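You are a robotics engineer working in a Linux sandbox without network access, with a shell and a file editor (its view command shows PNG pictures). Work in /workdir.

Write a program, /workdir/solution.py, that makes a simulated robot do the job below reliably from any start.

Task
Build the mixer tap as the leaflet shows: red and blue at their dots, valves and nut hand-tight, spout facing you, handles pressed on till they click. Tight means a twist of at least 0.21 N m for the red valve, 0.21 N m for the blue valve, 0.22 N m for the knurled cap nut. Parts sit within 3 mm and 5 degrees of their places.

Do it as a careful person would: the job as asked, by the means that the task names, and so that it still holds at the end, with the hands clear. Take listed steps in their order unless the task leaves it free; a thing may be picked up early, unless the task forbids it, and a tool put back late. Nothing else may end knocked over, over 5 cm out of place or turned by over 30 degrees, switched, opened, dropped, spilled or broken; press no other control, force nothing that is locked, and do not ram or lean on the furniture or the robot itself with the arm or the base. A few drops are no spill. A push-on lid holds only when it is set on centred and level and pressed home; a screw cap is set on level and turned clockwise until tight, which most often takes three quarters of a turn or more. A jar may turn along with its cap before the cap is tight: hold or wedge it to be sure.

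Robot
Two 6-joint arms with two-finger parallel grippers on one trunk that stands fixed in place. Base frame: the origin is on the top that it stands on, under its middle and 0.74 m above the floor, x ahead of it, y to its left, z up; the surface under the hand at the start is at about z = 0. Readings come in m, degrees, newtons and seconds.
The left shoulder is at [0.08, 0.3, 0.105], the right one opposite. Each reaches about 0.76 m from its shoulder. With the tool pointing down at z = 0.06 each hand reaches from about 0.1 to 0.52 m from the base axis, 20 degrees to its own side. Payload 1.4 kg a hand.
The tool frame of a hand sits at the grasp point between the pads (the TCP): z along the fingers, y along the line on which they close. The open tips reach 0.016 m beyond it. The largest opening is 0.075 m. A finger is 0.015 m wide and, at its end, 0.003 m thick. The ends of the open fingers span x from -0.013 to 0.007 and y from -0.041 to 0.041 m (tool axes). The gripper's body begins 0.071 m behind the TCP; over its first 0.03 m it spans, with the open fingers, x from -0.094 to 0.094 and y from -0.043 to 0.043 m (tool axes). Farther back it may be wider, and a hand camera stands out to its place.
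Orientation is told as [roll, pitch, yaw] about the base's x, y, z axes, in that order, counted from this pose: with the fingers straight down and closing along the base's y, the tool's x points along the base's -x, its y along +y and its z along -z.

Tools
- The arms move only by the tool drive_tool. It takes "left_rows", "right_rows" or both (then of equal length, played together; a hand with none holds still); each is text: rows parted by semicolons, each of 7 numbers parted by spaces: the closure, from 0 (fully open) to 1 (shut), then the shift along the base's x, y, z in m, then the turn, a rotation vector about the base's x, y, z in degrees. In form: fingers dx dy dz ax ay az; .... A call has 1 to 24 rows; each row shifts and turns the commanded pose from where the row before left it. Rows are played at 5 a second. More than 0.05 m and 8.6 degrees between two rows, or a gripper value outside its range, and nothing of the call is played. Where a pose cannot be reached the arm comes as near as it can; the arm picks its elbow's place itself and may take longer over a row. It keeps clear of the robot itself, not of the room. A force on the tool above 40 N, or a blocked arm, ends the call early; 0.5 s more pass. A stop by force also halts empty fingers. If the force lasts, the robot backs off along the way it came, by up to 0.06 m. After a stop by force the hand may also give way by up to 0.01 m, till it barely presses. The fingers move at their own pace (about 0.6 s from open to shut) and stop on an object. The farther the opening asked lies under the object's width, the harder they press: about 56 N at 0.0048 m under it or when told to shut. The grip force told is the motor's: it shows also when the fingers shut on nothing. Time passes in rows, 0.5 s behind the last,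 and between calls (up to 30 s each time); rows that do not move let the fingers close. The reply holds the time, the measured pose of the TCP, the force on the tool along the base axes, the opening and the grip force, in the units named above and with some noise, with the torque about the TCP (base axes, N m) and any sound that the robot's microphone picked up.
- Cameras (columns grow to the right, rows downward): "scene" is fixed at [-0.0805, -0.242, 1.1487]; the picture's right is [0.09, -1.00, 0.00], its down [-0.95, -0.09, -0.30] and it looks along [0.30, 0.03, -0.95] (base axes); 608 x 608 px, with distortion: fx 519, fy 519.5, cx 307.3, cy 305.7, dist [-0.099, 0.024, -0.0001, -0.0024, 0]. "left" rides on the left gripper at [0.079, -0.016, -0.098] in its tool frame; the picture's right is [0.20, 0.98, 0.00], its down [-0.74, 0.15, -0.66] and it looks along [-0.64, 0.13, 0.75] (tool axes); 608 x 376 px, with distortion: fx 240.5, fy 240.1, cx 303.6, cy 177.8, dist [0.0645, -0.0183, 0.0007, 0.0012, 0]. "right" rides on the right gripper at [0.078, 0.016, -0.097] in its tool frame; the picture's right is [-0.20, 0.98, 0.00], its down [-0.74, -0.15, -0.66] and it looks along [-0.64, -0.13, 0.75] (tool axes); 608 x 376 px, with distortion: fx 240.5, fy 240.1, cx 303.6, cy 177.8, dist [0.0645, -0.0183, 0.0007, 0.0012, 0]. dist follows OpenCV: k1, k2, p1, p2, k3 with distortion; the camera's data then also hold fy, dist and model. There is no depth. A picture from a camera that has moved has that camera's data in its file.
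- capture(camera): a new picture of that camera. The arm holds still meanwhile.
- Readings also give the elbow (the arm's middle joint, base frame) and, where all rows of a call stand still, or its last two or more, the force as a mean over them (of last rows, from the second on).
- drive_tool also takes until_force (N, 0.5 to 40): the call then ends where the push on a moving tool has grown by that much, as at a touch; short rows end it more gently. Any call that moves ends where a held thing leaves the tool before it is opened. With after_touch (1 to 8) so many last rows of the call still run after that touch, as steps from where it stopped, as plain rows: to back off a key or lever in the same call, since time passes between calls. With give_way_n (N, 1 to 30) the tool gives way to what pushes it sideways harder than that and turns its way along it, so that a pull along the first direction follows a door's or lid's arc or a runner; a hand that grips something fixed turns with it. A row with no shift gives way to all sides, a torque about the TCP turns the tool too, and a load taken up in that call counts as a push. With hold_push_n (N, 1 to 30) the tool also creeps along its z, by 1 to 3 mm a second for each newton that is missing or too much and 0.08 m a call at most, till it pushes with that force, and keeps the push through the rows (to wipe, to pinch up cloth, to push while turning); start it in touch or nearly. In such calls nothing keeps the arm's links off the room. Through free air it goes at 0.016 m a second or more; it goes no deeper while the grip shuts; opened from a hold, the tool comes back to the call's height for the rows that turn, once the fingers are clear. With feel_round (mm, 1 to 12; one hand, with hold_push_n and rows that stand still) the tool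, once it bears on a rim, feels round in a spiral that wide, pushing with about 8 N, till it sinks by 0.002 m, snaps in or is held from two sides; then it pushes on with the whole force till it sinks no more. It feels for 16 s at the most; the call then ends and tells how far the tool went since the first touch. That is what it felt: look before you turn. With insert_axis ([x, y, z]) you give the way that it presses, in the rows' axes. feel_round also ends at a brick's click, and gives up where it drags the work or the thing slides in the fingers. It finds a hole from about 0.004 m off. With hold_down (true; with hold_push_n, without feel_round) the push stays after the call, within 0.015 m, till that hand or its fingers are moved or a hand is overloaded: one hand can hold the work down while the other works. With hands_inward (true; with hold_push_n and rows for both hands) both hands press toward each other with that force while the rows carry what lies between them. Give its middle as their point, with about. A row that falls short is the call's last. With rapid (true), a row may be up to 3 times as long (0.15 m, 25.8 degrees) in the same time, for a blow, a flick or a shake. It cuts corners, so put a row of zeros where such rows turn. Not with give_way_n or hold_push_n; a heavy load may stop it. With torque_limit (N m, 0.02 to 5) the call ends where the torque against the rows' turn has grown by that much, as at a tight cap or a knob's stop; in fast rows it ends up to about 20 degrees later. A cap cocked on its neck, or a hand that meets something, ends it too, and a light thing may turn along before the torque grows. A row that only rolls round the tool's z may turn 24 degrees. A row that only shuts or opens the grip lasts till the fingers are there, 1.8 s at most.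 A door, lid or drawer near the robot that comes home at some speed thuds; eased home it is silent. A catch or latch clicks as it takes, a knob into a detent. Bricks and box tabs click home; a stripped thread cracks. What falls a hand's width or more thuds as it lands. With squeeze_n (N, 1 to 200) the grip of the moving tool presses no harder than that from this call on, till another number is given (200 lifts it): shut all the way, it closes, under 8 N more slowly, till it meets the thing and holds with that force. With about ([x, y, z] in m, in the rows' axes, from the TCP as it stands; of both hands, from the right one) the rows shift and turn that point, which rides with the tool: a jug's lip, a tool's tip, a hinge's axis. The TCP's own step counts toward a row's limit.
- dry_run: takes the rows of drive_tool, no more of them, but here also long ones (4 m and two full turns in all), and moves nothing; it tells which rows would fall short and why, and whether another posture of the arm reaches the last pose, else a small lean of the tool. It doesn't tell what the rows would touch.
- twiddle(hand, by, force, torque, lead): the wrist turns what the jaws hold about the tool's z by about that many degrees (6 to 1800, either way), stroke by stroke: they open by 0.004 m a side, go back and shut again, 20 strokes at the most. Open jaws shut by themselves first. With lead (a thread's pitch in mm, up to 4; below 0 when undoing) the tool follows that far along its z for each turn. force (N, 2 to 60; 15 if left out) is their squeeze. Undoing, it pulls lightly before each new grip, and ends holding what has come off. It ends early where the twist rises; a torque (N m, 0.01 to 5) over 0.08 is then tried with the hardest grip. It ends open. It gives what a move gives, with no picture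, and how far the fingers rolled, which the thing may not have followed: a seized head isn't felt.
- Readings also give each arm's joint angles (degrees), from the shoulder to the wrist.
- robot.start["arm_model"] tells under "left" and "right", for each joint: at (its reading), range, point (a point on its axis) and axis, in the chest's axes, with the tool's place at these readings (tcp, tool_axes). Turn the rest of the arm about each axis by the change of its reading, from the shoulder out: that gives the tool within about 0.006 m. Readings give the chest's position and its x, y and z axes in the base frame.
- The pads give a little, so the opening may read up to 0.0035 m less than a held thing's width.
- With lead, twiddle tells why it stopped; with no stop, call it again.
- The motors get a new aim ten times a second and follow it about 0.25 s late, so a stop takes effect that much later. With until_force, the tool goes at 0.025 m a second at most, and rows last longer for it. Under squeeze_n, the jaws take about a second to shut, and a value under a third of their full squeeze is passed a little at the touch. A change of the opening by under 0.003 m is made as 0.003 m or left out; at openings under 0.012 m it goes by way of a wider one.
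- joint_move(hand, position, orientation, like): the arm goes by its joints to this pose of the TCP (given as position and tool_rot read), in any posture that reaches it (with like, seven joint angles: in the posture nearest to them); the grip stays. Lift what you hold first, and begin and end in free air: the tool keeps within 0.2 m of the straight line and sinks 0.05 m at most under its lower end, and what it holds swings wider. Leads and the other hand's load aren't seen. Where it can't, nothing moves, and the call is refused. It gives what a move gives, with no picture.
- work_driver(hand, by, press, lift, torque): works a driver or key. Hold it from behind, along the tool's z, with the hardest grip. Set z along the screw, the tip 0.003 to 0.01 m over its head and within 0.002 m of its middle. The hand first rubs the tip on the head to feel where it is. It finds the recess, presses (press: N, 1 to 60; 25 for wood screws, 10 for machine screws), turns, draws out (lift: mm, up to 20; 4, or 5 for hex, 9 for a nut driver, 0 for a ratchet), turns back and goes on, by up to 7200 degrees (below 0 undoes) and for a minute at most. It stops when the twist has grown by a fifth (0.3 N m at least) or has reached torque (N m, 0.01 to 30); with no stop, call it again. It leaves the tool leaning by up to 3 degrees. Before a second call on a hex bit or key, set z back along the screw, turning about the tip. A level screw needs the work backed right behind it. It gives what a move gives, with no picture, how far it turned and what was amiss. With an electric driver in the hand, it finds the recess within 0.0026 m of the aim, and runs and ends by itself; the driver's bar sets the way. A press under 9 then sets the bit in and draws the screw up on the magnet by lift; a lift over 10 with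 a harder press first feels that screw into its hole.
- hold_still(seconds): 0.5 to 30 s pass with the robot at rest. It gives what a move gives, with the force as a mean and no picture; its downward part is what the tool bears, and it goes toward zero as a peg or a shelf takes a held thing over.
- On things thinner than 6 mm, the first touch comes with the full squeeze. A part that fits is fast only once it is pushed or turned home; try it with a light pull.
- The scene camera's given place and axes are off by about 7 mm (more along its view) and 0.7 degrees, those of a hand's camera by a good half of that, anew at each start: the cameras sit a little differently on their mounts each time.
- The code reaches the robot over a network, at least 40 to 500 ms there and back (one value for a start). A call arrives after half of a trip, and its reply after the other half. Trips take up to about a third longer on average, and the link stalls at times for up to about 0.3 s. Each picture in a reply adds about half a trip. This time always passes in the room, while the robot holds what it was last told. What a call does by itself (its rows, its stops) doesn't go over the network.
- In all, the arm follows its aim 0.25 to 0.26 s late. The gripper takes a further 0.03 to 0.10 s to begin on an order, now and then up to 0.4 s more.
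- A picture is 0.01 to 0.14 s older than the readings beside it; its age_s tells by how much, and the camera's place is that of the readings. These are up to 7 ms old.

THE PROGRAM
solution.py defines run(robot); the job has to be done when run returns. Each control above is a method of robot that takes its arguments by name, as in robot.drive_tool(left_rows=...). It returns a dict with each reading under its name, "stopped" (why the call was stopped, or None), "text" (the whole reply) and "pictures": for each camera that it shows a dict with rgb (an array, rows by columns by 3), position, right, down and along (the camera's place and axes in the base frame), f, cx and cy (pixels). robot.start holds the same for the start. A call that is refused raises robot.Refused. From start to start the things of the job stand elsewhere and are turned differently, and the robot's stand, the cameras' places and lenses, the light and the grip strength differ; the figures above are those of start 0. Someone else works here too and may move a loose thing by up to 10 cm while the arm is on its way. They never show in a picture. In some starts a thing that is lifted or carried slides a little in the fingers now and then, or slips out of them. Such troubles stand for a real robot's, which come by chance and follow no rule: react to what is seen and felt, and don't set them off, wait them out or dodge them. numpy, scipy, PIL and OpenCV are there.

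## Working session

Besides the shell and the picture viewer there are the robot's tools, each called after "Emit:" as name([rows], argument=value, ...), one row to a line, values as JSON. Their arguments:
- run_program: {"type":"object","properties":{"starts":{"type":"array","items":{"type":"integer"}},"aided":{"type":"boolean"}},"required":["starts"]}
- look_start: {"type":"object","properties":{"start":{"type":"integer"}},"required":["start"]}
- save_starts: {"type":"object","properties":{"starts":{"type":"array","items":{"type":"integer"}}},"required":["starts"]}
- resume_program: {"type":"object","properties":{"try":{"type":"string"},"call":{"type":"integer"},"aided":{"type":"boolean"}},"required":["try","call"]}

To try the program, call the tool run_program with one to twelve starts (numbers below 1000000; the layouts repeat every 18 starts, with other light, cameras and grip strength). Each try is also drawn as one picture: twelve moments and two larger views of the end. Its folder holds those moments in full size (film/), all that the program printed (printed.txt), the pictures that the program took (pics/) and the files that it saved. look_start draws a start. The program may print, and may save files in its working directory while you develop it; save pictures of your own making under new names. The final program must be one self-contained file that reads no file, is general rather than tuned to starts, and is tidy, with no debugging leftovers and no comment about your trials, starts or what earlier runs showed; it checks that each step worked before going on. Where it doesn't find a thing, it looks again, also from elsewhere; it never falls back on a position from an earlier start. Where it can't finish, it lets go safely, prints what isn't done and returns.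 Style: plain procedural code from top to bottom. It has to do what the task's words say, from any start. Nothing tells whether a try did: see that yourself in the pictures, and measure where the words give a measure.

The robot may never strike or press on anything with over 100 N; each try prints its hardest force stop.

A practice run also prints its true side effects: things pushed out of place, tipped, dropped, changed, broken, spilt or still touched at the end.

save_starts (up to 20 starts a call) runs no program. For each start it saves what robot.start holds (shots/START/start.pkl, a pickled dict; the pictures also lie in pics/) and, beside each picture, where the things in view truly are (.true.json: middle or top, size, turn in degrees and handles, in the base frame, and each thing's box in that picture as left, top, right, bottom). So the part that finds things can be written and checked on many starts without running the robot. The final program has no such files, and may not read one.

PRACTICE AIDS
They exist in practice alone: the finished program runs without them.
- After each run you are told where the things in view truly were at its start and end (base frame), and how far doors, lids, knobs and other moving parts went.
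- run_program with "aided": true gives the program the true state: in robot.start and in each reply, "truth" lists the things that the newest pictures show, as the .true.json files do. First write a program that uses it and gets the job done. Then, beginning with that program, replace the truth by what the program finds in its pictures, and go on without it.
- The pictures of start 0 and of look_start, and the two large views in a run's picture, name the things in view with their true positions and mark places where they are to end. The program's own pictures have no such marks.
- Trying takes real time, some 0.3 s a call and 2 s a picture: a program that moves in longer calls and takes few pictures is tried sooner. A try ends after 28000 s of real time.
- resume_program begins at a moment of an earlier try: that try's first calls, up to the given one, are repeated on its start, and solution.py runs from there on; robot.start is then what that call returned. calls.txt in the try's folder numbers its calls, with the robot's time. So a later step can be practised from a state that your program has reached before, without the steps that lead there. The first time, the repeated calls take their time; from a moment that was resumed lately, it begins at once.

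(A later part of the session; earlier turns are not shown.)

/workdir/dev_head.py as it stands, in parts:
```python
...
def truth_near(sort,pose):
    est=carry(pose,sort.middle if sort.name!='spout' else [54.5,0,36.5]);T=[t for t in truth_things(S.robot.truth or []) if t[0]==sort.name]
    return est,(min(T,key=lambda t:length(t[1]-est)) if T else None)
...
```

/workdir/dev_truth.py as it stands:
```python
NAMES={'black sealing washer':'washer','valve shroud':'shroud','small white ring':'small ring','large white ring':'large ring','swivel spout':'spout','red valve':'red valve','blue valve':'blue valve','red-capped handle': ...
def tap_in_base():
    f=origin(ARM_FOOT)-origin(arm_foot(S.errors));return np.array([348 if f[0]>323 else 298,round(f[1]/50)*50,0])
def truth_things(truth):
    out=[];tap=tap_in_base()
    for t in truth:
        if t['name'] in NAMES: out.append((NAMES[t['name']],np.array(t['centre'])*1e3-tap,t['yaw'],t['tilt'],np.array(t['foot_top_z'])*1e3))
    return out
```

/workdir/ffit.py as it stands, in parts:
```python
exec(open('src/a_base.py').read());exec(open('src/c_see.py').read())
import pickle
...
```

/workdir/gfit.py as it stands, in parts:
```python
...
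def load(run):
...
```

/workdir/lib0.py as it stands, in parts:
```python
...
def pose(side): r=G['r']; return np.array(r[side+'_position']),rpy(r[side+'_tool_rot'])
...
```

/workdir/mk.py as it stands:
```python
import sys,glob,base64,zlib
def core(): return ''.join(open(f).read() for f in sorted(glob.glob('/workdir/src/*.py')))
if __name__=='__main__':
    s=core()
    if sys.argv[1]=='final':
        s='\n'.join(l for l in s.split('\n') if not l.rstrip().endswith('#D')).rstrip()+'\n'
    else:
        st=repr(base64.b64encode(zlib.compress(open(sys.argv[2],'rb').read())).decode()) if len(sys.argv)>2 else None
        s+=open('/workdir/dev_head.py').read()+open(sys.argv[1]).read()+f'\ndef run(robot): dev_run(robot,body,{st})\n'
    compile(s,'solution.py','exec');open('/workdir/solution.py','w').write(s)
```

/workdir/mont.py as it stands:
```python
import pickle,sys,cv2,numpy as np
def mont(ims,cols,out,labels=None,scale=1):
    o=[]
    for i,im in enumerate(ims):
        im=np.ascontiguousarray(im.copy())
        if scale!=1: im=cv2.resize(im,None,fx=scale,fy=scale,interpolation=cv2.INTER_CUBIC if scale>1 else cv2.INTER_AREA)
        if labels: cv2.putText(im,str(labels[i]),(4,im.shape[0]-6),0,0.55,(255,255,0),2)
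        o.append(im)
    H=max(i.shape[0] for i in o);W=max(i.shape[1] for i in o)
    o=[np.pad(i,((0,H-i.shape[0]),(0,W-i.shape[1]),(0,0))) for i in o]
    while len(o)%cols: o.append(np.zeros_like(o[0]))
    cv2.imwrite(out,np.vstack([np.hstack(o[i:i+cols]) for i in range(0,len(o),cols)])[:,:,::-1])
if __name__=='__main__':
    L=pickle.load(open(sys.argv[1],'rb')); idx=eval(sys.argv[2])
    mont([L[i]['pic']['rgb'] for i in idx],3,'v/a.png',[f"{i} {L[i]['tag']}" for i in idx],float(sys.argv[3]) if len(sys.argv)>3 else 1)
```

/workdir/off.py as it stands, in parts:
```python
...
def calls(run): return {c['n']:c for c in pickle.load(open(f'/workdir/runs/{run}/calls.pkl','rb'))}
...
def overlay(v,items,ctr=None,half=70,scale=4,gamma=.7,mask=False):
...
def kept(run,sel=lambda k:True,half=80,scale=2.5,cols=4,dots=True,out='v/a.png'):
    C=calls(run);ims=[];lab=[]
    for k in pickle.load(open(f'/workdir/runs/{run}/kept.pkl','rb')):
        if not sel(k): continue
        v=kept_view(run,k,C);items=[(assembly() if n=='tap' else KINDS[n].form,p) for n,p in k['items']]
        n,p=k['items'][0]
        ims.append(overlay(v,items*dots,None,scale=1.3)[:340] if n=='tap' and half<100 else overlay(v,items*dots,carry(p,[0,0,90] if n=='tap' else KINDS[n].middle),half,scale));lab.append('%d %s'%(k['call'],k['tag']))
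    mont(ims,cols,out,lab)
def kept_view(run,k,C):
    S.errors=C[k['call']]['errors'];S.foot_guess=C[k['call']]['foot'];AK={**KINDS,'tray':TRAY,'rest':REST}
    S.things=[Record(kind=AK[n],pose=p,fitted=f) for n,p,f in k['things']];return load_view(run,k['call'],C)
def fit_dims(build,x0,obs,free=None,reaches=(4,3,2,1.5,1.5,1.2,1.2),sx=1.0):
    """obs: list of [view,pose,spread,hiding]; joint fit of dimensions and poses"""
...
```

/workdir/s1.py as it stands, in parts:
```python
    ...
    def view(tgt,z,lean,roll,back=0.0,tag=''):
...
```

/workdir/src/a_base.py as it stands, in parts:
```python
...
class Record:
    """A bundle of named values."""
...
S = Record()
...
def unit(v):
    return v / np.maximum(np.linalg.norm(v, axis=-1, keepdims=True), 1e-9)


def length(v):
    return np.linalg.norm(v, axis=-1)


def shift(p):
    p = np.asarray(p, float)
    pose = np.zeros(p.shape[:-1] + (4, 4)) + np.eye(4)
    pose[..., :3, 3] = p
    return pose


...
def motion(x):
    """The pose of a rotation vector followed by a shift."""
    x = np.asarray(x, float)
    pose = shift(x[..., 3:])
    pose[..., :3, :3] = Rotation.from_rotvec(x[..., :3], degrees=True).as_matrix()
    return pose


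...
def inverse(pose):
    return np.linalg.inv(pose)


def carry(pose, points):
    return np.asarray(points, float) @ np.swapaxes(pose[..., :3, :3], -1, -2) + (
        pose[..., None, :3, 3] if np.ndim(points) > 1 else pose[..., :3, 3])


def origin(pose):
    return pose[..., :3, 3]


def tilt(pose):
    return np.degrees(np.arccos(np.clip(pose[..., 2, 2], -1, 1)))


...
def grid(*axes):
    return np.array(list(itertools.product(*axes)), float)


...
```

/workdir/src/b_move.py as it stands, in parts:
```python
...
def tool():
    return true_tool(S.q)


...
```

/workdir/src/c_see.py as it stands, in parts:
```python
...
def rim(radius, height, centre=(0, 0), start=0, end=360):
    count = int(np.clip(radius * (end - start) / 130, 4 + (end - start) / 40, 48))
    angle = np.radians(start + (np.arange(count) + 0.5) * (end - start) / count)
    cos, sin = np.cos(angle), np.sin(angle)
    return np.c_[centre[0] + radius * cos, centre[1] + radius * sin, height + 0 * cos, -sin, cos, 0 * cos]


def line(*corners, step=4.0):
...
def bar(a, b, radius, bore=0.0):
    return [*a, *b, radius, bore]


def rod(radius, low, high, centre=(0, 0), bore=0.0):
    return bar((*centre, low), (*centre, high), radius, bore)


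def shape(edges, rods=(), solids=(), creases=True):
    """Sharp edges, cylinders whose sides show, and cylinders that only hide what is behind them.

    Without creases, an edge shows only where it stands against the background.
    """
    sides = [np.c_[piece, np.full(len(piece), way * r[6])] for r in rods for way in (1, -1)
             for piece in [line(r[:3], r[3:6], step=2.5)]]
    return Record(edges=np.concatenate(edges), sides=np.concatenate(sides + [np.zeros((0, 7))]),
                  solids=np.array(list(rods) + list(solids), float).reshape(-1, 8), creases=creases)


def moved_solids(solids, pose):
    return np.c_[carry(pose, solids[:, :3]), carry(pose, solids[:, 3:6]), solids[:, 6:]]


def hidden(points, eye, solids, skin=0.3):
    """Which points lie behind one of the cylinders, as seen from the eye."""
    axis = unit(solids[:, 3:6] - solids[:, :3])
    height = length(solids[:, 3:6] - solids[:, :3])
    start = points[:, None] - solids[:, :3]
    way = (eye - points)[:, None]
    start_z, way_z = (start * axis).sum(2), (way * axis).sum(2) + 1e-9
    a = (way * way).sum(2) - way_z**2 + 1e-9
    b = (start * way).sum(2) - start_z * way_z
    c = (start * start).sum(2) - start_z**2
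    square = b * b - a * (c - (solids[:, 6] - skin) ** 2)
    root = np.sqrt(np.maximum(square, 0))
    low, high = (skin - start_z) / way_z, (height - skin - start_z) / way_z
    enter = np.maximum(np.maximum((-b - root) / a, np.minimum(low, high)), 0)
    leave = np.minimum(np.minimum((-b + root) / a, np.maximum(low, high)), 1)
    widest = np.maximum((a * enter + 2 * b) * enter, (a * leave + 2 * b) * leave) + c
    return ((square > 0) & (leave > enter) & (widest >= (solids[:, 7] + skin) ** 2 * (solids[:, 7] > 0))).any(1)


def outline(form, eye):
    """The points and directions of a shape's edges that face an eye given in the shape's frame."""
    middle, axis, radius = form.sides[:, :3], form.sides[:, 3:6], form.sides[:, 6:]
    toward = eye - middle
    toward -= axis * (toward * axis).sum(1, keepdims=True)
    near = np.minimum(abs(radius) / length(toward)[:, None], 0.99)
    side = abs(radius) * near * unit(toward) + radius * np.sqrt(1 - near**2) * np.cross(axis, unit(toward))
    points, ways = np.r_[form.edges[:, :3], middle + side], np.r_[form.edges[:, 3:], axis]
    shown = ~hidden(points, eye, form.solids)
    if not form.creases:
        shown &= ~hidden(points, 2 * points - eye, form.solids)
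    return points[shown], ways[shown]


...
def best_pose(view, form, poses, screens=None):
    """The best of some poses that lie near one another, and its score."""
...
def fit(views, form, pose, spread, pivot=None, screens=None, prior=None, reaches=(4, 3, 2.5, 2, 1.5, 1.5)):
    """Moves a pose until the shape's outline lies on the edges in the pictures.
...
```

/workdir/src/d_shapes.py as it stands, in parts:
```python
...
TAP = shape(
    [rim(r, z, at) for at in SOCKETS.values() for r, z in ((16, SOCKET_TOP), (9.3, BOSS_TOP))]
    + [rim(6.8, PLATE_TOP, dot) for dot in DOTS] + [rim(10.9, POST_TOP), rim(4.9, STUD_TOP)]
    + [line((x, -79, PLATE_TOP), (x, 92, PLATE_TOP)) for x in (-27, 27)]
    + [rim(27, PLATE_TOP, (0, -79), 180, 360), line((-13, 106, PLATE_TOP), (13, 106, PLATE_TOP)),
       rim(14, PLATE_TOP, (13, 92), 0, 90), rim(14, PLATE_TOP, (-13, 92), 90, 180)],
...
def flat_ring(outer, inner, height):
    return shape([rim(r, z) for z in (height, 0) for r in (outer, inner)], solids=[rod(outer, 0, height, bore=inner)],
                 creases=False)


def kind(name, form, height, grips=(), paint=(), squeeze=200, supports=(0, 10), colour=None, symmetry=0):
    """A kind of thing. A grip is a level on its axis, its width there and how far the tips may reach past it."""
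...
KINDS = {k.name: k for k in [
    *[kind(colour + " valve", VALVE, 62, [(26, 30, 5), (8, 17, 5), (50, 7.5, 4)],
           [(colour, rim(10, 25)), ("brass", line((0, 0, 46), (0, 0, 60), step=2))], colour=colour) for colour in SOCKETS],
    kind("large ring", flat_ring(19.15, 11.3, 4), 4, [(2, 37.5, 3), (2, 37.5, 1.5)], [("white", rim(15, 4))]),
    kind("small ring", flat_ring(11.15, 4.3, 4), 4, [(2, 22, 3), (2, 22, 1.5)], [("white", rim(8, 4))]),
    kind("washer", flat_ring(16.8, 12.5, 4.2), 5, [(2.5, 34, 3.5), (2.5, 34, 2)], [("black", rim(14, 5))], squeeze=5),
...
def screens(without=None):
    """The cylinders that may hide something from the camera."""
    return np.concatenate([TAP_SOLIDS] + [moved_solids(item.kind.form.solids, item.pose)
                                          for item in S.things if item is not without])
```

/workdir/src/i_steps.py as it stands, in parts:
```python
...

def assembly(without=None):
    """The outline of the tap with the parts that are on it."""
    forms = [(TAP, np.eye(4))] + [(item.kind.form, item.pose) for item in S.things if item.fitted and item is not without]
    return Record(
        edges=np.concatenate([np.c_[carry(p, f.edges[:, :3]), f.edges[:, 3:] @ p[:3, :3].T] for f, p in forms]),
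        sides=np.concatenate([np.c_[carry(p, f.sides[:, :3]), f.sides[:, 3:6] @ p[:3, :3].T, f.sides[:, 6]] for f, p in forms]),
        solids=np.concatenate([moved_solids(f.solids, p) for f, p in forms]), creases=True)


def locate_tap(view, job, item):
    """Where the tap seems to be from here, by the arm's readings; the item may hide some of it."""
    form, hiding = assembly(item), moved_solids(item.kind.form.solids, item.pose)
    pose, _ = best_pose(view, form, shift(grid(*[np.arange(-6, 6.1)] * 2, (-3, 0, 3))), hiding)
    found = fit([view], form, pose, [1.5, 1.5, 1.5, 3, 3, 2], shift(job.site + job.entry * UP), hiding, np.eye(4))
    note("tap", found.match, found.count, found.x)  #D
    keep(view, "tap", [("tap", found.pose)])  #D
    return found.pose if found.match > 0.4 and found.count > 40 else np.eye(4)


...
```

View /workdir/v/a.png

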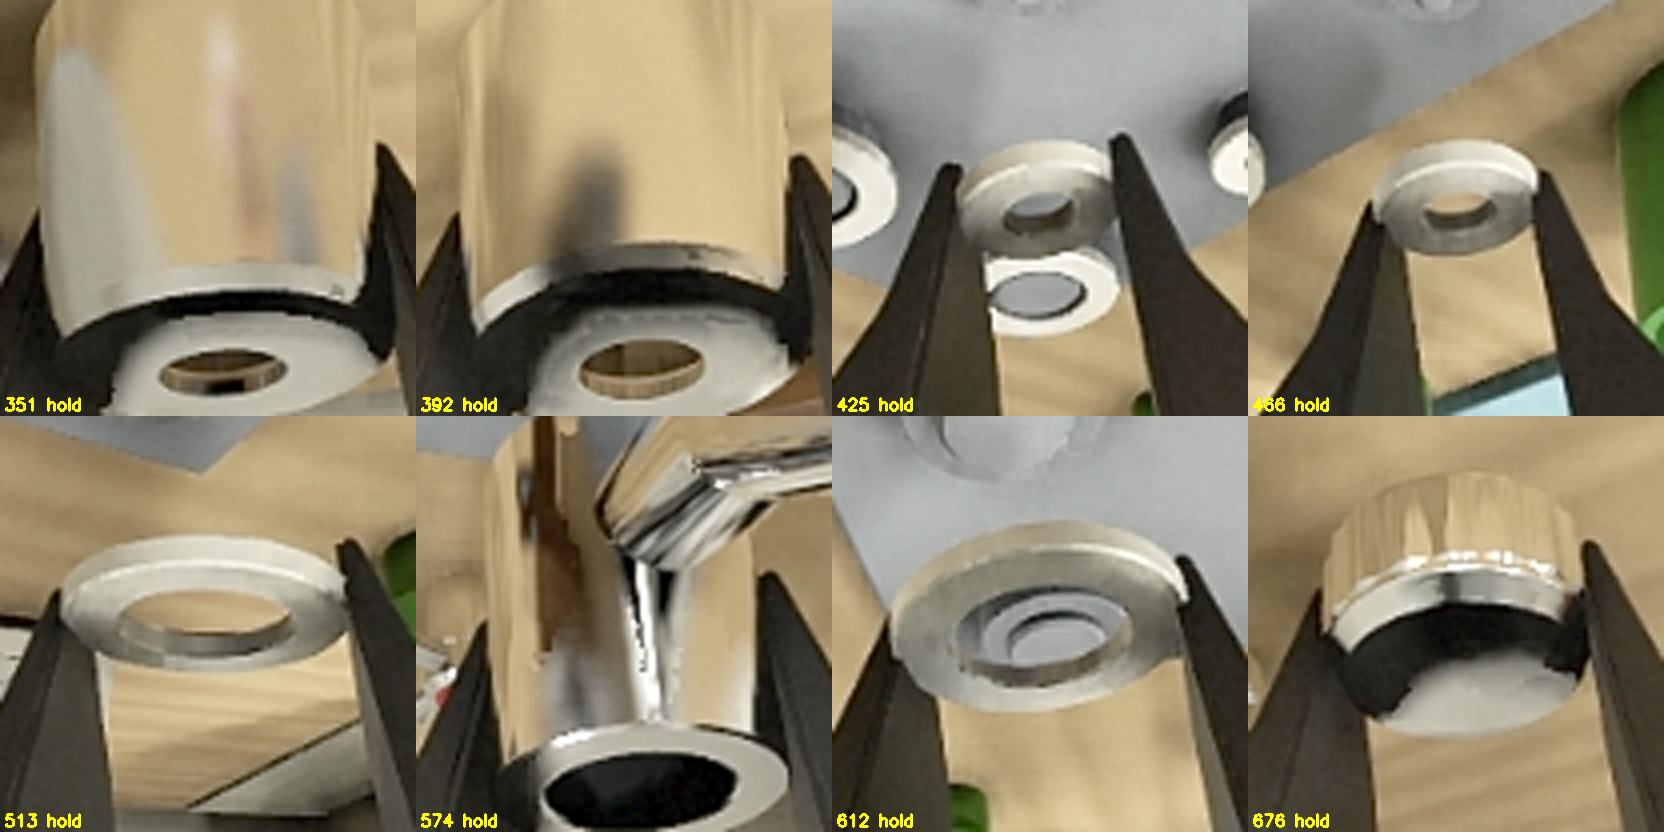

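```bash
cd /workdir; python - <<'E'
exec(open('off.py').read())
K=pickle.load(open('runs/020_start7/kept.pkl','rb'))
seen=set()
for k in K[:1]+K[-60::20]+K[-1:]+[k for k in K if k['call'] in (106,234,600)]:
  for t in k['truth']:
    if t['name'] in NAMES:
      key=(t['name'],tuple(t['foot_top_z']))
      if key not in seen: seen.add(key);print(k['call'],{a:b for a,b in t.items() if a not in('box','boxes','pixels')})
E
```

```text
58 {'name': 'black sealing washer', 'centre': [0.222, 0.101, 0.021], 'size': [0.034, 0.034, 0.005], 'yaw': -94.0, 'tilt': 0, 'foot_top_z': [0.018, 0.023]}
58 {'name': 'valve shroud', 'centre': [0.523, -0.432, 0.023], 'size': [0.046, 0.046, 0.046], 'yaw': 132.0, 'tilt': 0, 'foot_top_z': [0.0, 0.047]}
58 {'name': 'small white ring', 'centre': [0.356, 0.091, 0.02], 'size': [0.022, 0.022, 0.004], 'yaw': -94.0, 'tilt': 0, 'foot_top_z': [0.018, 0.022]}
58 {'name': 'large white ring', 'centre': [0.421, 0.086, 0.02], 'size': [0.038, 0.036, 0.004], 'yaw': -94.0, 'tilt': 0, 'foot_top_z': [0.018, 0.022]}
58 {'name': 'swivel spout', 'centre': [0.435, -0.228, 0.045], 'size': [0.036, 0.145, 0.073], 'yaw': 176.0, 'tilt': 2, 'foot_top_z': [0.007, 0.083]}
58 {'name': 'red valve', 'centre': [0.28, 0.146, 0.016], 'size': [0.031, 0.031, 0.062], 'yaw': 179.0, 'tilt': 90, 'foot_top_z': [0.0, 0.031]}
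58 {'name': 'blue valve', 'centre': [0.292, 0.062, 0.025], 'size': [0.031, 0.031, 0.062], 'yaw': -27.0, 'tilt': 90, 'foot_top_z': [0.006, 0.044]}
58 {'name': 'blue-capped handle', 'centre': [0.253, -0.445, 0.014], 'size': [0.05, 0.05, 0.028], 'yaw': -106.0, 'tilt': 0, 'foot_top_z': [0.0, 0.028]}
545 {'name': 'black sealing washer', 'centre': [0.349, -0.226, 0.084], 'size': [0.034, 0.034, 0.005], 'yaw': -135.0, 'tilt': 0, 'foot_top_z': [0.081, 0.086]}
545 {'name': 'valve shroud', 'centre': [0.349, -0.075, 0.086], 'size': [0.046, 0.046, 0.046], 'yaw': 172.0, 'tilt': 0, 'foot_top_z': [0.063, 0.11]}
545 {'name': 'small white ring', 'centre': [0.348, -0.226, 0.112], 'size': [0.022, 0.022, 0.004], 'yaw': -145.0, 'tilt': 0, 'foot_top_z': [0.11, 0.114]}
545 {'name': 'large white ring', 'centre': [0.353, -0.148, 0.135], 'size': [0.038, 0.036, 0.004], 'yaw': -120.0, 'tilt': 29, 'foot_top_z': [0.121, 0.149]}
545 {'name': 'red valve', 'centre': [0.348, -0.074, 0.101], 'size': [0.031, 0.031, 0.062], 'yaw': -170.0, 'tilt': 0, 'foot_top_z': [0.07, 0.132]}
545 {'name': 'blue valve', 'centre': [0.348, -0.226, 0.101], 'size': [0.031, 0.031, 0.062], 'yaw': -131.0, 'tilt': 0, 'foot_top_z': [0.07, 0.132]}
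614 {'name': 'large white ring', 'centre': [0.349, -0.15, 0.065], 'size': [0.038, 0.036, 0.004], 'yaw': -125.0, 'tilt': 1, 'foot_top_z': [0.063, 0.067]}
614 {'name': 'large white ring', 'centre': [0.341, -0.15, 0.153], 'size': [0.038, 0.036, 0.004], 'yaw': -163.0, 'tilt': 3, 'foot_top_z': [0.15, 0.157]}
614 {'name': 'swivel spout', 'centre': [0.293, -0.156, 0.102], 'size': [0.036, 0.145, 0.073], 'yaw': -84.0, 'tilt': 2, 'foot_top_z': [0.064, 0.14]}
614 {'name': 'red-capped handle', 'centre': [0.413, -0.376, 0.014], 'size': [0.05, 0.05, 0.028], 'yaw': 52.0, 'tilt': 0, 'foot_top_z': [0.0, 0.028]}
681 {'name': 'large white ring', 'centre': [0.348, -0.15, 0.117], 'size': [0.038, 0.036, 0.004], 'yaw': -162.0, 'tilt': 2, 'foot_top_z': [0.114, 0.12]}
681 {'name': 'swivel spout', 'centre': [0.293, -0.153, 0.102], 'size': [0.036, 0.145, 0.073], 'yaw': -86.0, 'tilt': 2, 'foot_top_z': [0.063, 0.141]}
681 {'name': 'knurled cap nut', 'centre': [0.349, -0.151, 0.146], 'size': [0.036, 0.036, 0.022], 'yaw': 142.0, 'tilt': 1, 'foot_top_z': [0.134, 0.157]}
759 {'name': 'knurled cap nut', 'centre': [0.351, -0.151, 0.144], 'size': [0.036, 0.036, 0.022], 'yaw': 142.0, 'tilt': 1, 'foot_top_z': [0.133, 0.156]}
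106 {'name': 'red valve', 'centre': [0.228, -0.146, 0.016], 'size': [0.031, 0.031, 0.062], 'yaw': -125.0, 'tilt': 90, 'foot_top_z': [-0.002, 0.033]}
```

```bash
cd /workdir; python - <<'E'
import re
s=open('src/c_see.py').read()
s=s.replace('''def shape(edges, rods=(), solids=(), creases=True):
    """Sharp edges, cylinders whose sides show, and cylinders that only hide what is behind them.

    Without creases, an edge shows only where it stands against the background.
    """
    sides = [np.c_[piece, np.full(len(piece), way * r[6])] for r in rods for way in (1, -1)
             for piece in [line(r[:3], r[3:6], step=2.5)]]
    return Record(edges=np.concatenate(edges), sides=np.concatenate(sides + [np.zeros((0, 7))]),
                  solids=np.array(list(rods) + list(solids), float).reshape(-1, 8), creases=creases)
''','''def shape(edges, rods=(), solids=(), soft=()):
    """Sharp edges, cylinders whose sides show, and cylinders that only hide what is behind them.

    Soft edges show only where they stand against the background.
    """
    sides = [np.c_[piece, np.full(len(piece), way * r[6])] for r in rods for way in (1, -1)
             for piece in [line(r[:3], r[3:6], step=2.5)]]
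    edges = [np.c_[edge, np.full(len(edge), flag)] for flag, group in enumerate((edges, soft)) for edge in group]
    return Record(edges=np.concatenate(edges), sides=np.concatenate(sides + [np.zeros((0, 7))]),
                  solids=np.array(list(rods) + list(solids), float).reshape(-1, 8))
''')
s=s.replace('''np.r_[form.edges[:, 3:], axis]
    shown = ~hidden(points, eye, form.solids)
    if not form.creases:
        shown &= ~hidden(points, 2 * points - eye, form.solids)
''','''np.r_[form.edges[:, 3:6], axis]
    shown = ~hidden(points, eye, form.solids)
    soft = np.flatnonzero(form.edges[:, 6])
    shown[soft] &= ~hidden(points[soft], 2 * points[soft] - eye, form.solids)
''')
s=s.replace("    way = (eye - points)[:, None]\n","    way = (eye - points)[:, None]\n")
open('src/c_see.py','w').write(s)
s=open('src/d_shapes.py').read()
s=s.replace('''    return shape([rim(r, z) for z in (height, 0) for r in (outer, inner)], solids=[rod(outer, 0, height, bore=inner)],
                 creases=False)''','''    return shape([], solids=[rod(outer, 0, height, bore=inner)], soft=[rim(r, z) for z in (height, 0) for r in (outer, inner)])''')
open('src/d_shapes.py','w').write(s)
s=open('src/i_steps.py').read()
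a=s.index('def assembly');b=s.index('def locate_tap')
s=s[:a]+'''def moved_lines(lines, pose):
    return np.c_[carry(pose, lines[:, :3]), lines[:, 3:6] @ pose[:3, :3].T, lines[:, 6]]


def assembly(without=None):
    """The outline of the tap with the parts that are on it."""
    forms = [(TAP, np.eye(4))] + [(item.kind.form, item.pose) for item in S.things if item.fitted and item is not without]
    return Record(edges=np.concatenate([moved_lines(form.edges, pose) for form, pose in forms]),
                  sides=np.concatenate([moved_lines(form.sides, pose) for form, pose in forms]),
                  solids=np.concatenate([moved_solids(form.solids, pose) for form, pose in forms]))


'''+s[b:]
open('src/i_steps.py','w').write(s)
E
cat > cal.py <<'E'
exec(open('off.py').read())
def gather(runs,name,tags=('hold','fitted','inspect')):
    out=[]
    for run in runs:
        C=calls(run);K=pickle.load(open(f'runs/{run}/kept.pkl','rb'));taps={k['call']:k['items'][0][1] for k in K if k['tag']=='tap'}
        for k in K:
            if k['tag'] in tags and k['items'][0][0].endswith(name):
                v=kept_view(run,k,C);n,p=k['items'][0];sort=KINDS[n];S.robot=Record(truth=k['truth'],count=k['call'])
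                tap=taps.get(k['call']);est,t=truth_near(sort,p if tap is None else inverse(tap)@p)
                o=Record(run=run,call=k['call'],tag=k['tag'],view=v,pose=p,tap=tap,true=None,tilt=t[3] if t else None,hiding=None,sort=sort)
                if k['tag']!='hold':
                    me=min((i for i in S.things if i.kind is sort),key=lambda i:length(origin(i.pose)-origin(p)))
                    o.hiding=screens(me) if tap is None else moved_solids(assembly(me).solids,tap)
                if tap is not None and t and length(est-t[1])<14:
                    o.true=carry(tap,t[1]);o.off=carry(p,sort.middle if n!='spout' else SPOUT_MID)-o.true
                out.append(o)
    return out
def tilt_search(o,form,mid):
    base=shift(-o.off)@o.pose if o.true is not None else o.pose;c=shift(carry(base,mid));ax=o.view.tool[:3,:3]
    best=None
    for a in (np.arange(-36,37,3) if o.tag=='hold' else [0]):
        R=motion([*(ax[:,1]*a),0,0,0]);P=c@R@inverse(c)@base
        if o.true is not None and o.tilt is not None and o.tag=='hold' and abs(tilt(inverse(o.tap)@P)-o.tilt)>5: continue
        d=np.arange(-1.5,1.6,.5)*(1 if o.true is not None else 4);ps=shift(grid(d,[-.7,0,.7],d)@ax.T)@P
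        q,s=best_pose(o.view,form,ps,o.hiding)
        if best is None or s>best[0]: best=(s,q,P)
    return best
def show(obs,form,mid,half=52,scale=3,cols=5,out='v/a.png'):
    mont([overlay(o.view,[(form,o.fit,o.hiding)],carry(o.fit,mid),half,scale) for o in obs],cols,out,['%s %d %s'%(o.run[4:],o.call,o.tag) for o in obs])
def calib(obs,build,x0,mid,free=None,sx=1.0,verbose=True):
    form=build(x0);L=[]
    for o in obs:
        b=tilt_search(o,form,mid)
        if b is None: b=(0,o.pose,o.pose)
        s,q,P=b;known=o.true is not None
        L.append([o.view,P if known else q,[3,3,3,.5,.5,.5] if known else [3,3,3,4,4,4],o.hiding])
    x=fit_dims(build,x0,L,free,reaches=(3,2,1.5,1.5,1.2,1.2),sx=sx);form=build(x);D=[]
    for o,l in zip(obs,L):
        f=fit([o.view],form,l[1],[6,6,6,8,8,8],None,o.hiding,None,(2,1.5,1.5,1.5));o.fit=f.pose;o.match=f.match
        if o.true is not None:
            e=carry(f.pose,mid)-o.true;ray=unit(o.true-origin(o.view.eye));o.depth=e@ray;D.append((o.tag,o.depth))
            if verbose: print(o.run[4:],o.call,o.tag,'m %.2f depth %.1f'%(f.match,e@ray),e-ray*(e@ray),'tilt %.0f/%s'%(tilt(inverse(o.tap)@f.pose),o.tilt))
    for t in ('hold','fitted'):
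        d=[b for a,b in D if a==t]
        if d: print(t,len(d),'depth median %.2f mad-sd %.2f'%(np.median(d),1.48*np.median(abs(d-np.median(d)))))
    return x
E
echo 'SPOUT_MID=[54.5,0,36.5]' >> dev_head.py; sed -i 's/else \[54.5,0,36.5\]/else SPOUT_MID/' dev_head.py
python - <<'E'
exec(open('/workdir/cal.py').read())
def ring(x): # outer top, outer bottom, inner top, inner bottom, h
    return shape([rim(x[2],x[4])],solids=[rod(x[1],0,x[4],bore=x[2])],soft=[rim(x[0],x[4]),rim(x[1],0),rim(x[3],0)])
O=gather(['020_start7'],'large ring');x=calib(O,ring,[18.9,19,11.6,11.6,4],[0,0,2]);show(O[:20],ring(x),[0,0,2])
O=gather(['020_start7'],'small ring');x=calib(O,ring,[10.9,11,4.6,4.6,4],[0,0,2]);show(O[:20],ring(x),[0,0,2],half=39,scale=4,out='v/b.png')
E
```

```text
dims [19.   18.92 11.5  11.99  3.5 ] sd [0.08 0.08 0.04 0.09 0.07] median gap 0.2 1334
start7 515 hold m 0.93 depth -3.1 [-0.08  0.22 -0.5 ] tilt 17/17
start7 518 hold m 0.55 depth 3.1 [-0.02  1.12  0.26] tilt 18/16
start7 526 hold m 0.93 depth 0.2 [-0.06  0.41 -0.22] tilt 16/15
start7 535 hold m 0.46 depth -0.3 [-0.03  1.32  0.58] tilt 13/20
start7 545 hold m 0.68 depth 0.6 [ 0.08 -1.26 -0.14] tilt 26/29
start7 560 hold m 0.57 depth 4.4 [-0.28  1.39 -0.92] tilt 16/12
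start7 563 fitted m 0.80 depth 0.9 [0.03 0.29 0.05] tilt 0/0
start7 614 hold m 0.92 depth 0.1 [0.03 0.3  0.14] tilt 3/3
start7 617 hold m 0.94 depth 0.5 [ 0.18 -0.42  0.12] tilt 3/4
start7 626 hold m 0.93 depth -0.1 [-0.02  0.05 -0.02] tilt 3/4
start7 635 hold m 0.93 depth 0.0 [-0.16  0.35 -0.12] tilt 4/4
start7 644 hold m 0.96 depth -0.4 [-0.18 -0.44 -0.37] tilt 3/4
start7 654 hold m 0.82 depth -0.0 [-0.1  -0.33 -0.22] tilt 4/5
start7 663 hold m 0.85 depth 0.7 [-0.12 -0.24 -0.2 ] tilt 7/7
start7 666 fitted m 0.94 depth -0.2 [-0.5   0.52 -0.36] tilt 3/2
hold 13 depth median 0.12 mad-sd 0.67
fitted 2 depth median 0.34 mad-sd 0.82
dims [11.1  11.07  4.61  5.06  3.42] sd [0.09 0.1  0.05 0.19 0.11] median gap 0.2 551
start7 427 hold m 0.91 depth 3.5 [-0.03  0.2   0.12] tilt 12/11
start7 430 hold m 0.94 depth 3.8 [-0.21  0.45 -0.05] tilt 14/12
start7 437 hold m 0.94 depth 3.6 [-0.22  0.73  0.18] tilt 13/12
start7 450 hold m 0.71 depth -0.1 [-0.21  0.56  0.04] tilt 11/12
start7 453 fitted m 0.87 depth 0.0 [-0.42  0.78 -0.14] tilt 2/0
start7 468 hold m 0.65 depth 0.5 [0.1  0.36 0.27] tilt 13/10
start7 470 hold m 0.92 depth 0.1 [ 0.08 -0.25  0.19] tilt 16/16
start7 479 hold m 0.89 depth 0.9 [-0.3   0.25 -0.66] tilt 11/10
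start7 486 hold m 0.83 depth 1.8 [-0.17  0.01 -0.39] tilt 12/10
start7 498 hold m 0.79 depth 0.7 [ 0.02 -0.26  0.02] tilt 10/10
start7 501 fitted m 0.74 depth 2.0 [-0.11 -0.3  -0.17] tilt 1/0
hold 9 depth median 0.90 mad-sd 1.32
fitted 2 depth median 0.98 mad-sd 1.44
```

View /workdir/v/a.png

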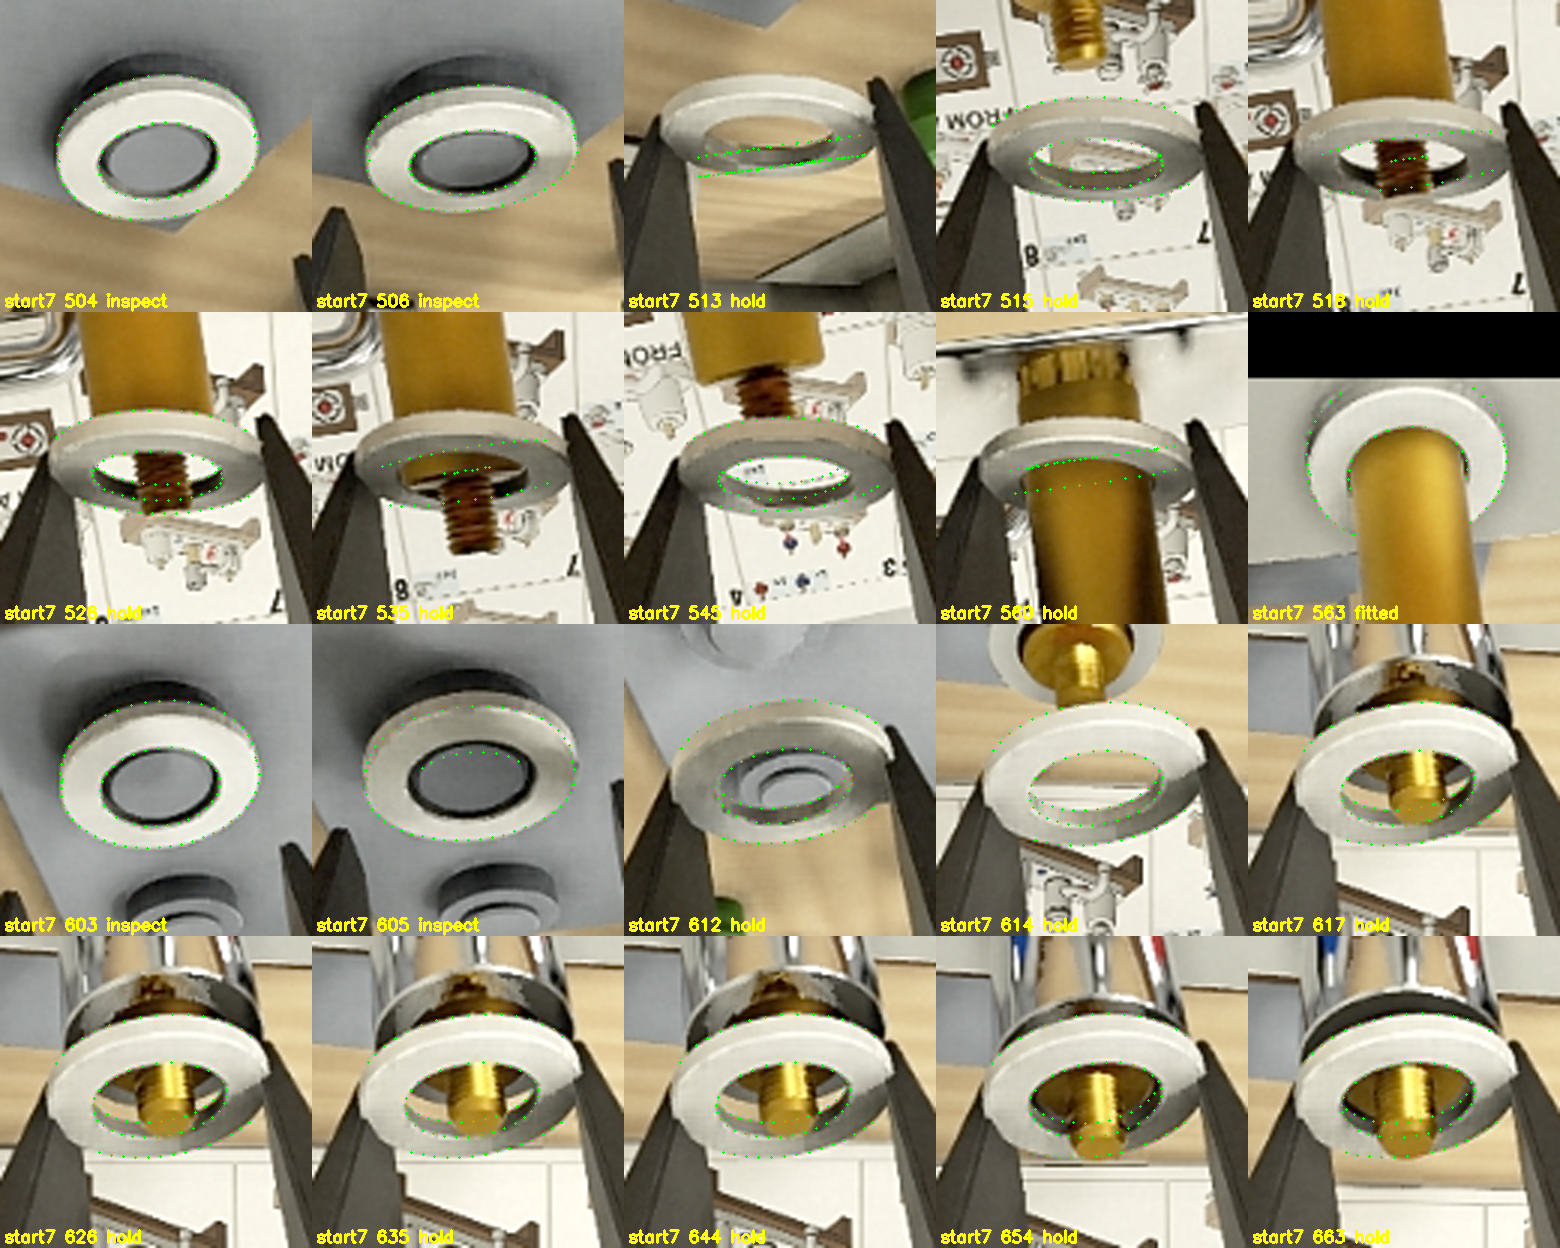

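```bash
cd /workdir; python - <<'E'
exec(open('/workdir/cal.py').read())
R=['020_start7']
def shroud(x): return shape([rim(x[0],x[1]),rim(x[2],x[1]),rim(x[3],x[4]),rim(x[3],0)],[rod(x[3],0,x[4])],[rod(x[0],40,x[1])])
O=gather(R,'shroud');x=calib(O,shroud,[20.6,46.5,7.5,22.6,44.3],[0,0,23.2]);show(O[:15],shroud(x),[0,0,23],half=78,scale=2)
def nut(x): return shape([rim(x[0],x[1]),rim(x[2],x[3]),rim(x[2],0)],[rod(x[2],0,x[3])],[rod(x[0],15,x[1]),rod(6,18,22)])
O=gather(R,'nut');x=calib(O,nut,[15.5,19.3,17.5,16.5],[0,0,11]);show(O[:10],nut(x),[0,0,11],out='v/b.png')
E
```

```text
dims [20.5  46.43  7.69 22.18 44.17] sd [0.07 0.09 0.05 0.04 0.11] median gap 0.3 1465
start7 353 hold m 0.75 depth -0.7 [ 0.48 -0.48  0.27] tilt 1/3
start7 356 hold m 0.73 depth -0.3 [-0.3   0.14 -0.25] tilt 3/4
start7 366 hold m 0.87 depth -0.4 [ 0.03 -0.32 -0.2 ] tilt 8/4
start7 378 hold m 0.64 depth -0.2 [-0.5   0.36 -0.48] tilt 0/4
start7 381 fitted m 0.68 depth 1.4 [-0.35 -0.06 -0.34] tilt 1/0
start7 394 hold m 0.58 depth -0.7 [-0.08 -0.1  -0.12] tilt 1/1
start7 398 hold m 0.74 depth 0.0 [-0.35 -0.56 -0.51] tilt 1/1
start7 410 hold m 0.65 depth -0.7 [0.07 0.04 0.1 ] tilt 3/1
start7 413 fitted m 0.69 depth 1.1 [-0.22  0.01 -0.19] tilt 2/0
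hold 7 depth median -0.42 mad-sd 0.37
fitted 2 depth median 1.24 mad-sd 0.19
dims [15.86 18.82 17.51 14.71] sd [0.1  0.13 0.07 0.14] median gap 0.45 711
start7 678 hold m 0.71 depth 0.3 [-0.05  0.47  0.18] tilt 1/0
start7 681 hold m 0.87 depth 0.1 [-0.21 -0.01 -0.27] tilt 2/1
start7 689 hold m 0.65 depth -0.6 [0.11 0.15 0.21] tilt 2/0
start7 697 hold m 0.70 depth 1.2 [-1.09  0.18 -1.27] tilt 3/0
start7 706 hold m 0.82 depth 0.3 [-0.11  0.79  0.21] tilt 2/0
start7 714 hold m 0.91 depth -0.3 [0.21 0.42 0.41] tilt 1/0
start7 722 hold m 0.88 depth 0.4 [0.   0.81 0.33] tilt 2/1
start7 731 hold m 0.72 depth 1.3 [-0.28  0.41 -0.13] tilt 3/0
start7 741 hold m 0.83 depth 0.6 [-0.18  0.72  0.1 ] tilt 4/0
start7 750 hold m 0.78 depth 0.5 [0.17 0.47 0.37] tilt 1/0
start7 759 hold m 0.73 depth 0.6 [0.28 0.12 0.33] tilt 1/1
hold 11 depth median 0.38 mad-sd 0.30
```

View /workdir/v/a.png

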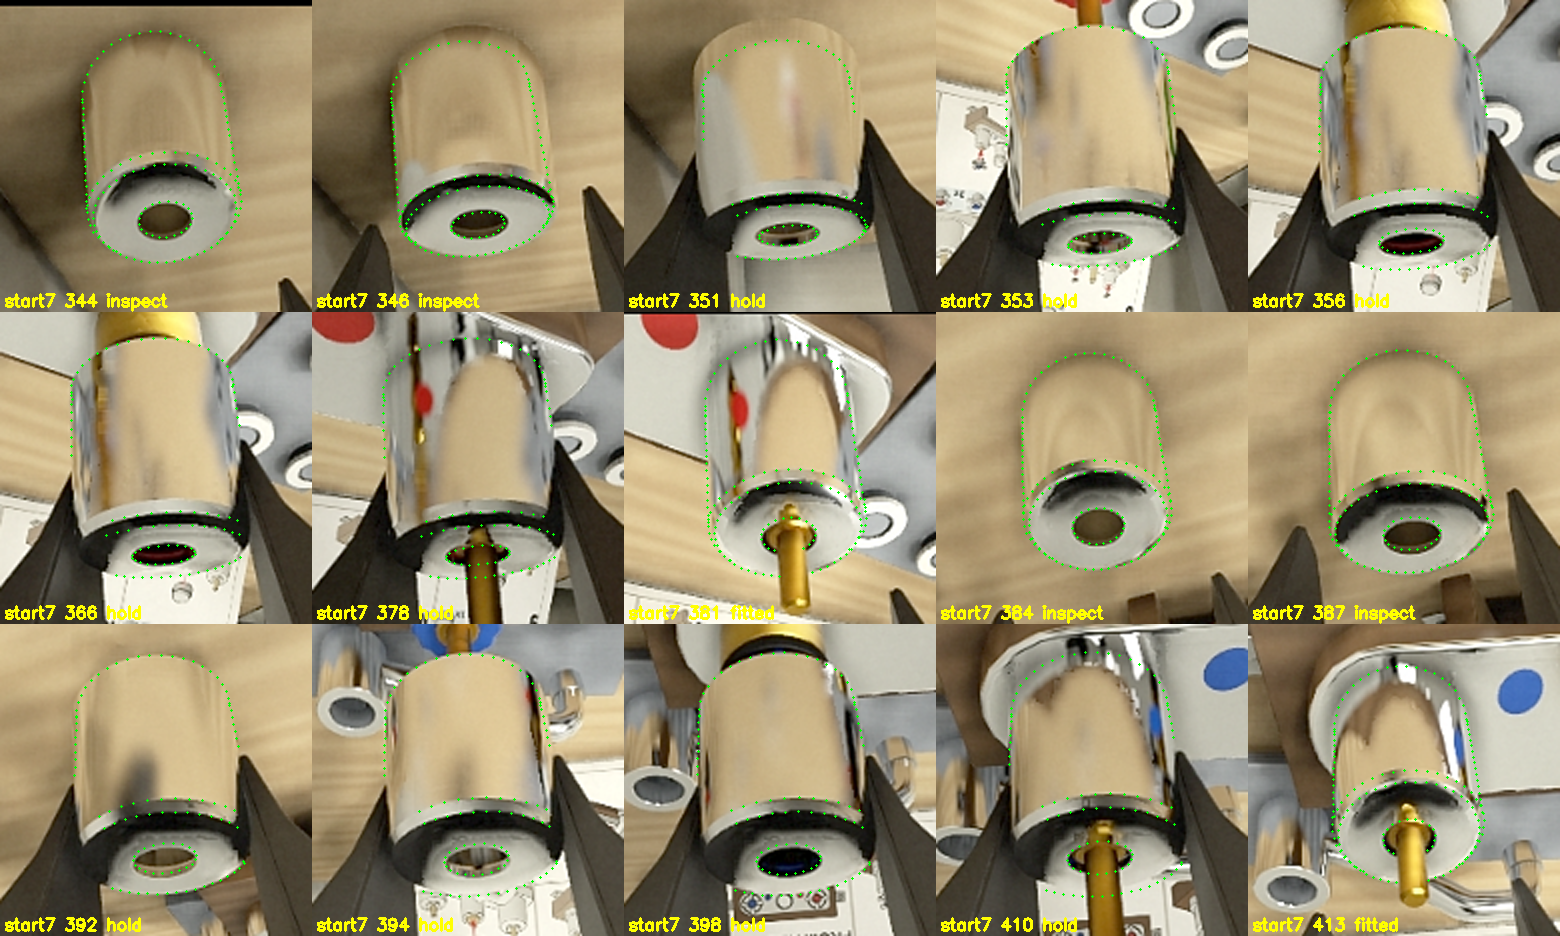

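View /workdir/v/b.png

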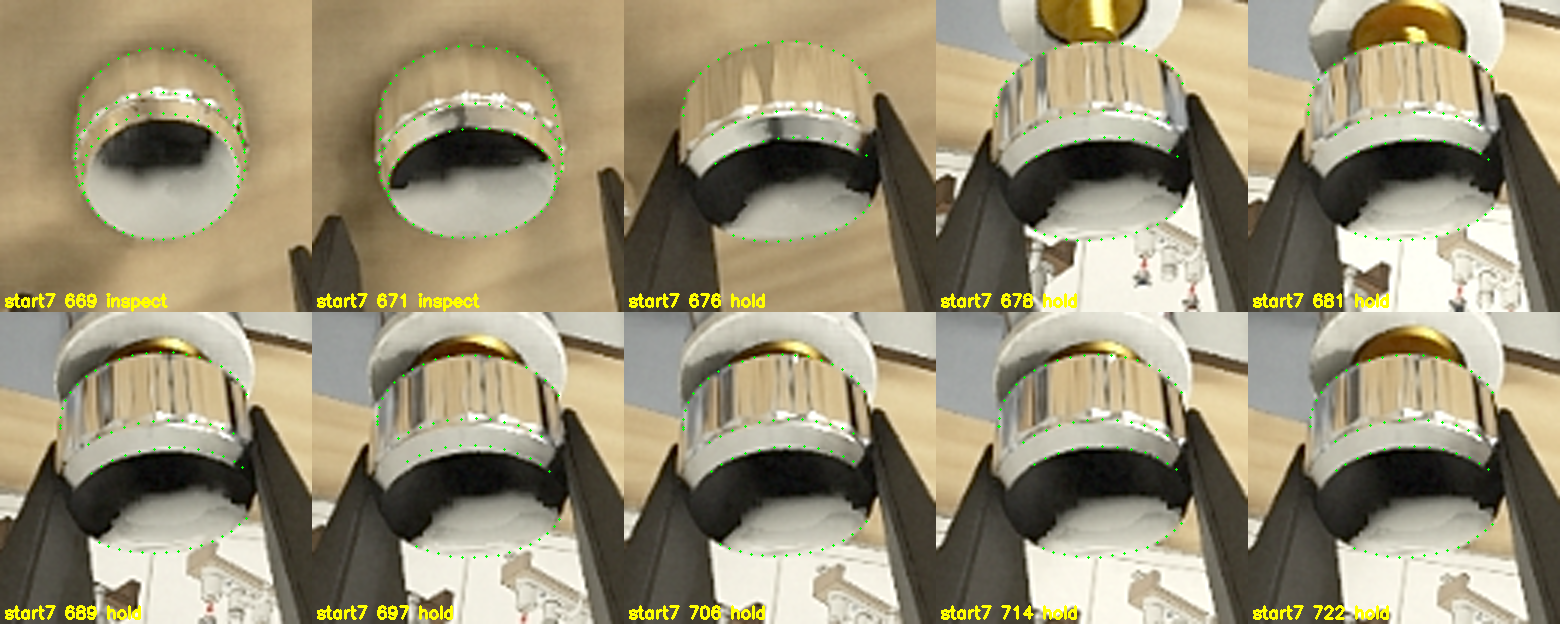

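```bash
cd /workdir; python - <<'E'
exec(open('/workdir/cal.py').read())
R=['020_start7']
def spout(x):
    path=[(x[4],x[5]),(x[6],x[7]),(x[8],x[9]),(x[10],x[11]),(x[12],x[13]),(x[12],30)]
    return shape([rim(x[0],x[1]),rim(x[2],x[1]),rim(x[3],0)],[rod(x[3],0,x[1]-.5)]+[bar((a[0],0,a[1]),(b[0],0,b[1]),x[14]) for a,b in zip(path,path[1:])])
O=gather(R,'spout')
for o in O: o.true=None
x=calib(O,spout,[17.6,48.7,11.4,18,18,19,40,26,80,60,105,62,117,50,7.5],SPOUT_MID,free=[0,1,2,3,5,7,9,11,12,14]);show(O[:8],spout(x),[40,0,36],half=130,scale=2,cols=3)
def valve(x): return shape([rim(x[0], 0), rim(x[1], x[2]), rim(x[1], x[3]), rim(x[4], x[5]), rim(x[6], x[7])],
              [rod(x[0], 0, x[2]), rod(x[8], x[2], x[3]), rod(x[4], x[3], x[5]), rod(x[6]+.1, x[5], x[7])])
O=gather(R,'valve');x=calib(O,valve,[8.4,14.9,16.1,33.7,7,37.7,3.6,62,15.1],[0,0,31],verbose=False);show(O[:40:2],valve(x),[0,0,31],half=65,scale=2.4,out='v/b.png')
def ring(x): return shape([],solids=[rod(x[1],0,x[4],bore=x[2])],soft=[rim(x[2],x[4]),rim(x[0],x[4]),rim(x[1],0),rim(x[3],0)])
O=gather(R,'washer');x=calib(O,ring,[16.8,16.8,12.5,12.5,4.2],[0,0,2.1],verbose=True)
E
```

```text
dims [ 18.04  51.73  11.82  18.65  18.    19.05  40.    26.53  80.    62.45 105.    66.06 117.    50.     7.93] sd [0.11 0.27 0.08 0.1  0.28 0.26 0.48 0.59 1.   0.07] median gap 0.45 770
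dims [ 8.71 14.86 16.16 33.89  6.99 37.92  3.79 62.06 15.48] sd [0.04 0.03 0.07 0.09 0.03 0.1  0.02 0.12 0.03] median gap 0.3 3027
hold 6 depth median 0.71 mad-sd 1.38
fitted 18 depth median 0.81 mad-sd 1.24
dims [16.89 16.74 12.22 12.8   4.13] sd [0.08 0.08 0.08 0.09 0.13] median gap 0.05 896
start7 91 hold m 0.98 depth -0.5 [-0.29  0.17 -0.17] tilt 0/1
start7 94 hold m 0.89 depth 0.1 [0.2  0.18 0.26] tilt 0/1
start7 103 hold m 1.00 depth 0.3 [ 0.24 -0.05  0.19] tilt 1/0
start7 106 fitted m 1.00 depth 0.0 [0.14 0.13 0.17] tilt 1/0
start7 118 hold m 0.92 depth 0.0 [ 0.16 -0.25  0.19] tilt 1/1
start7 120 hold m 0.97 depth -0.6 [ 0.17 -0.07  0.2 ] tilt 1/0
start7 126 hold m 0.94 depth 2.6 [-0.23  0.15 -0.28] tilt 2/0
start7 129 fitted m 0.94 depth -0.5 [-0.23  0.19 -0.24] tilt 0/0
hold 6 depth median 0.07 mad-sd 0.65
fitted 2 depth median -0.24 mad-sd 0.39
```

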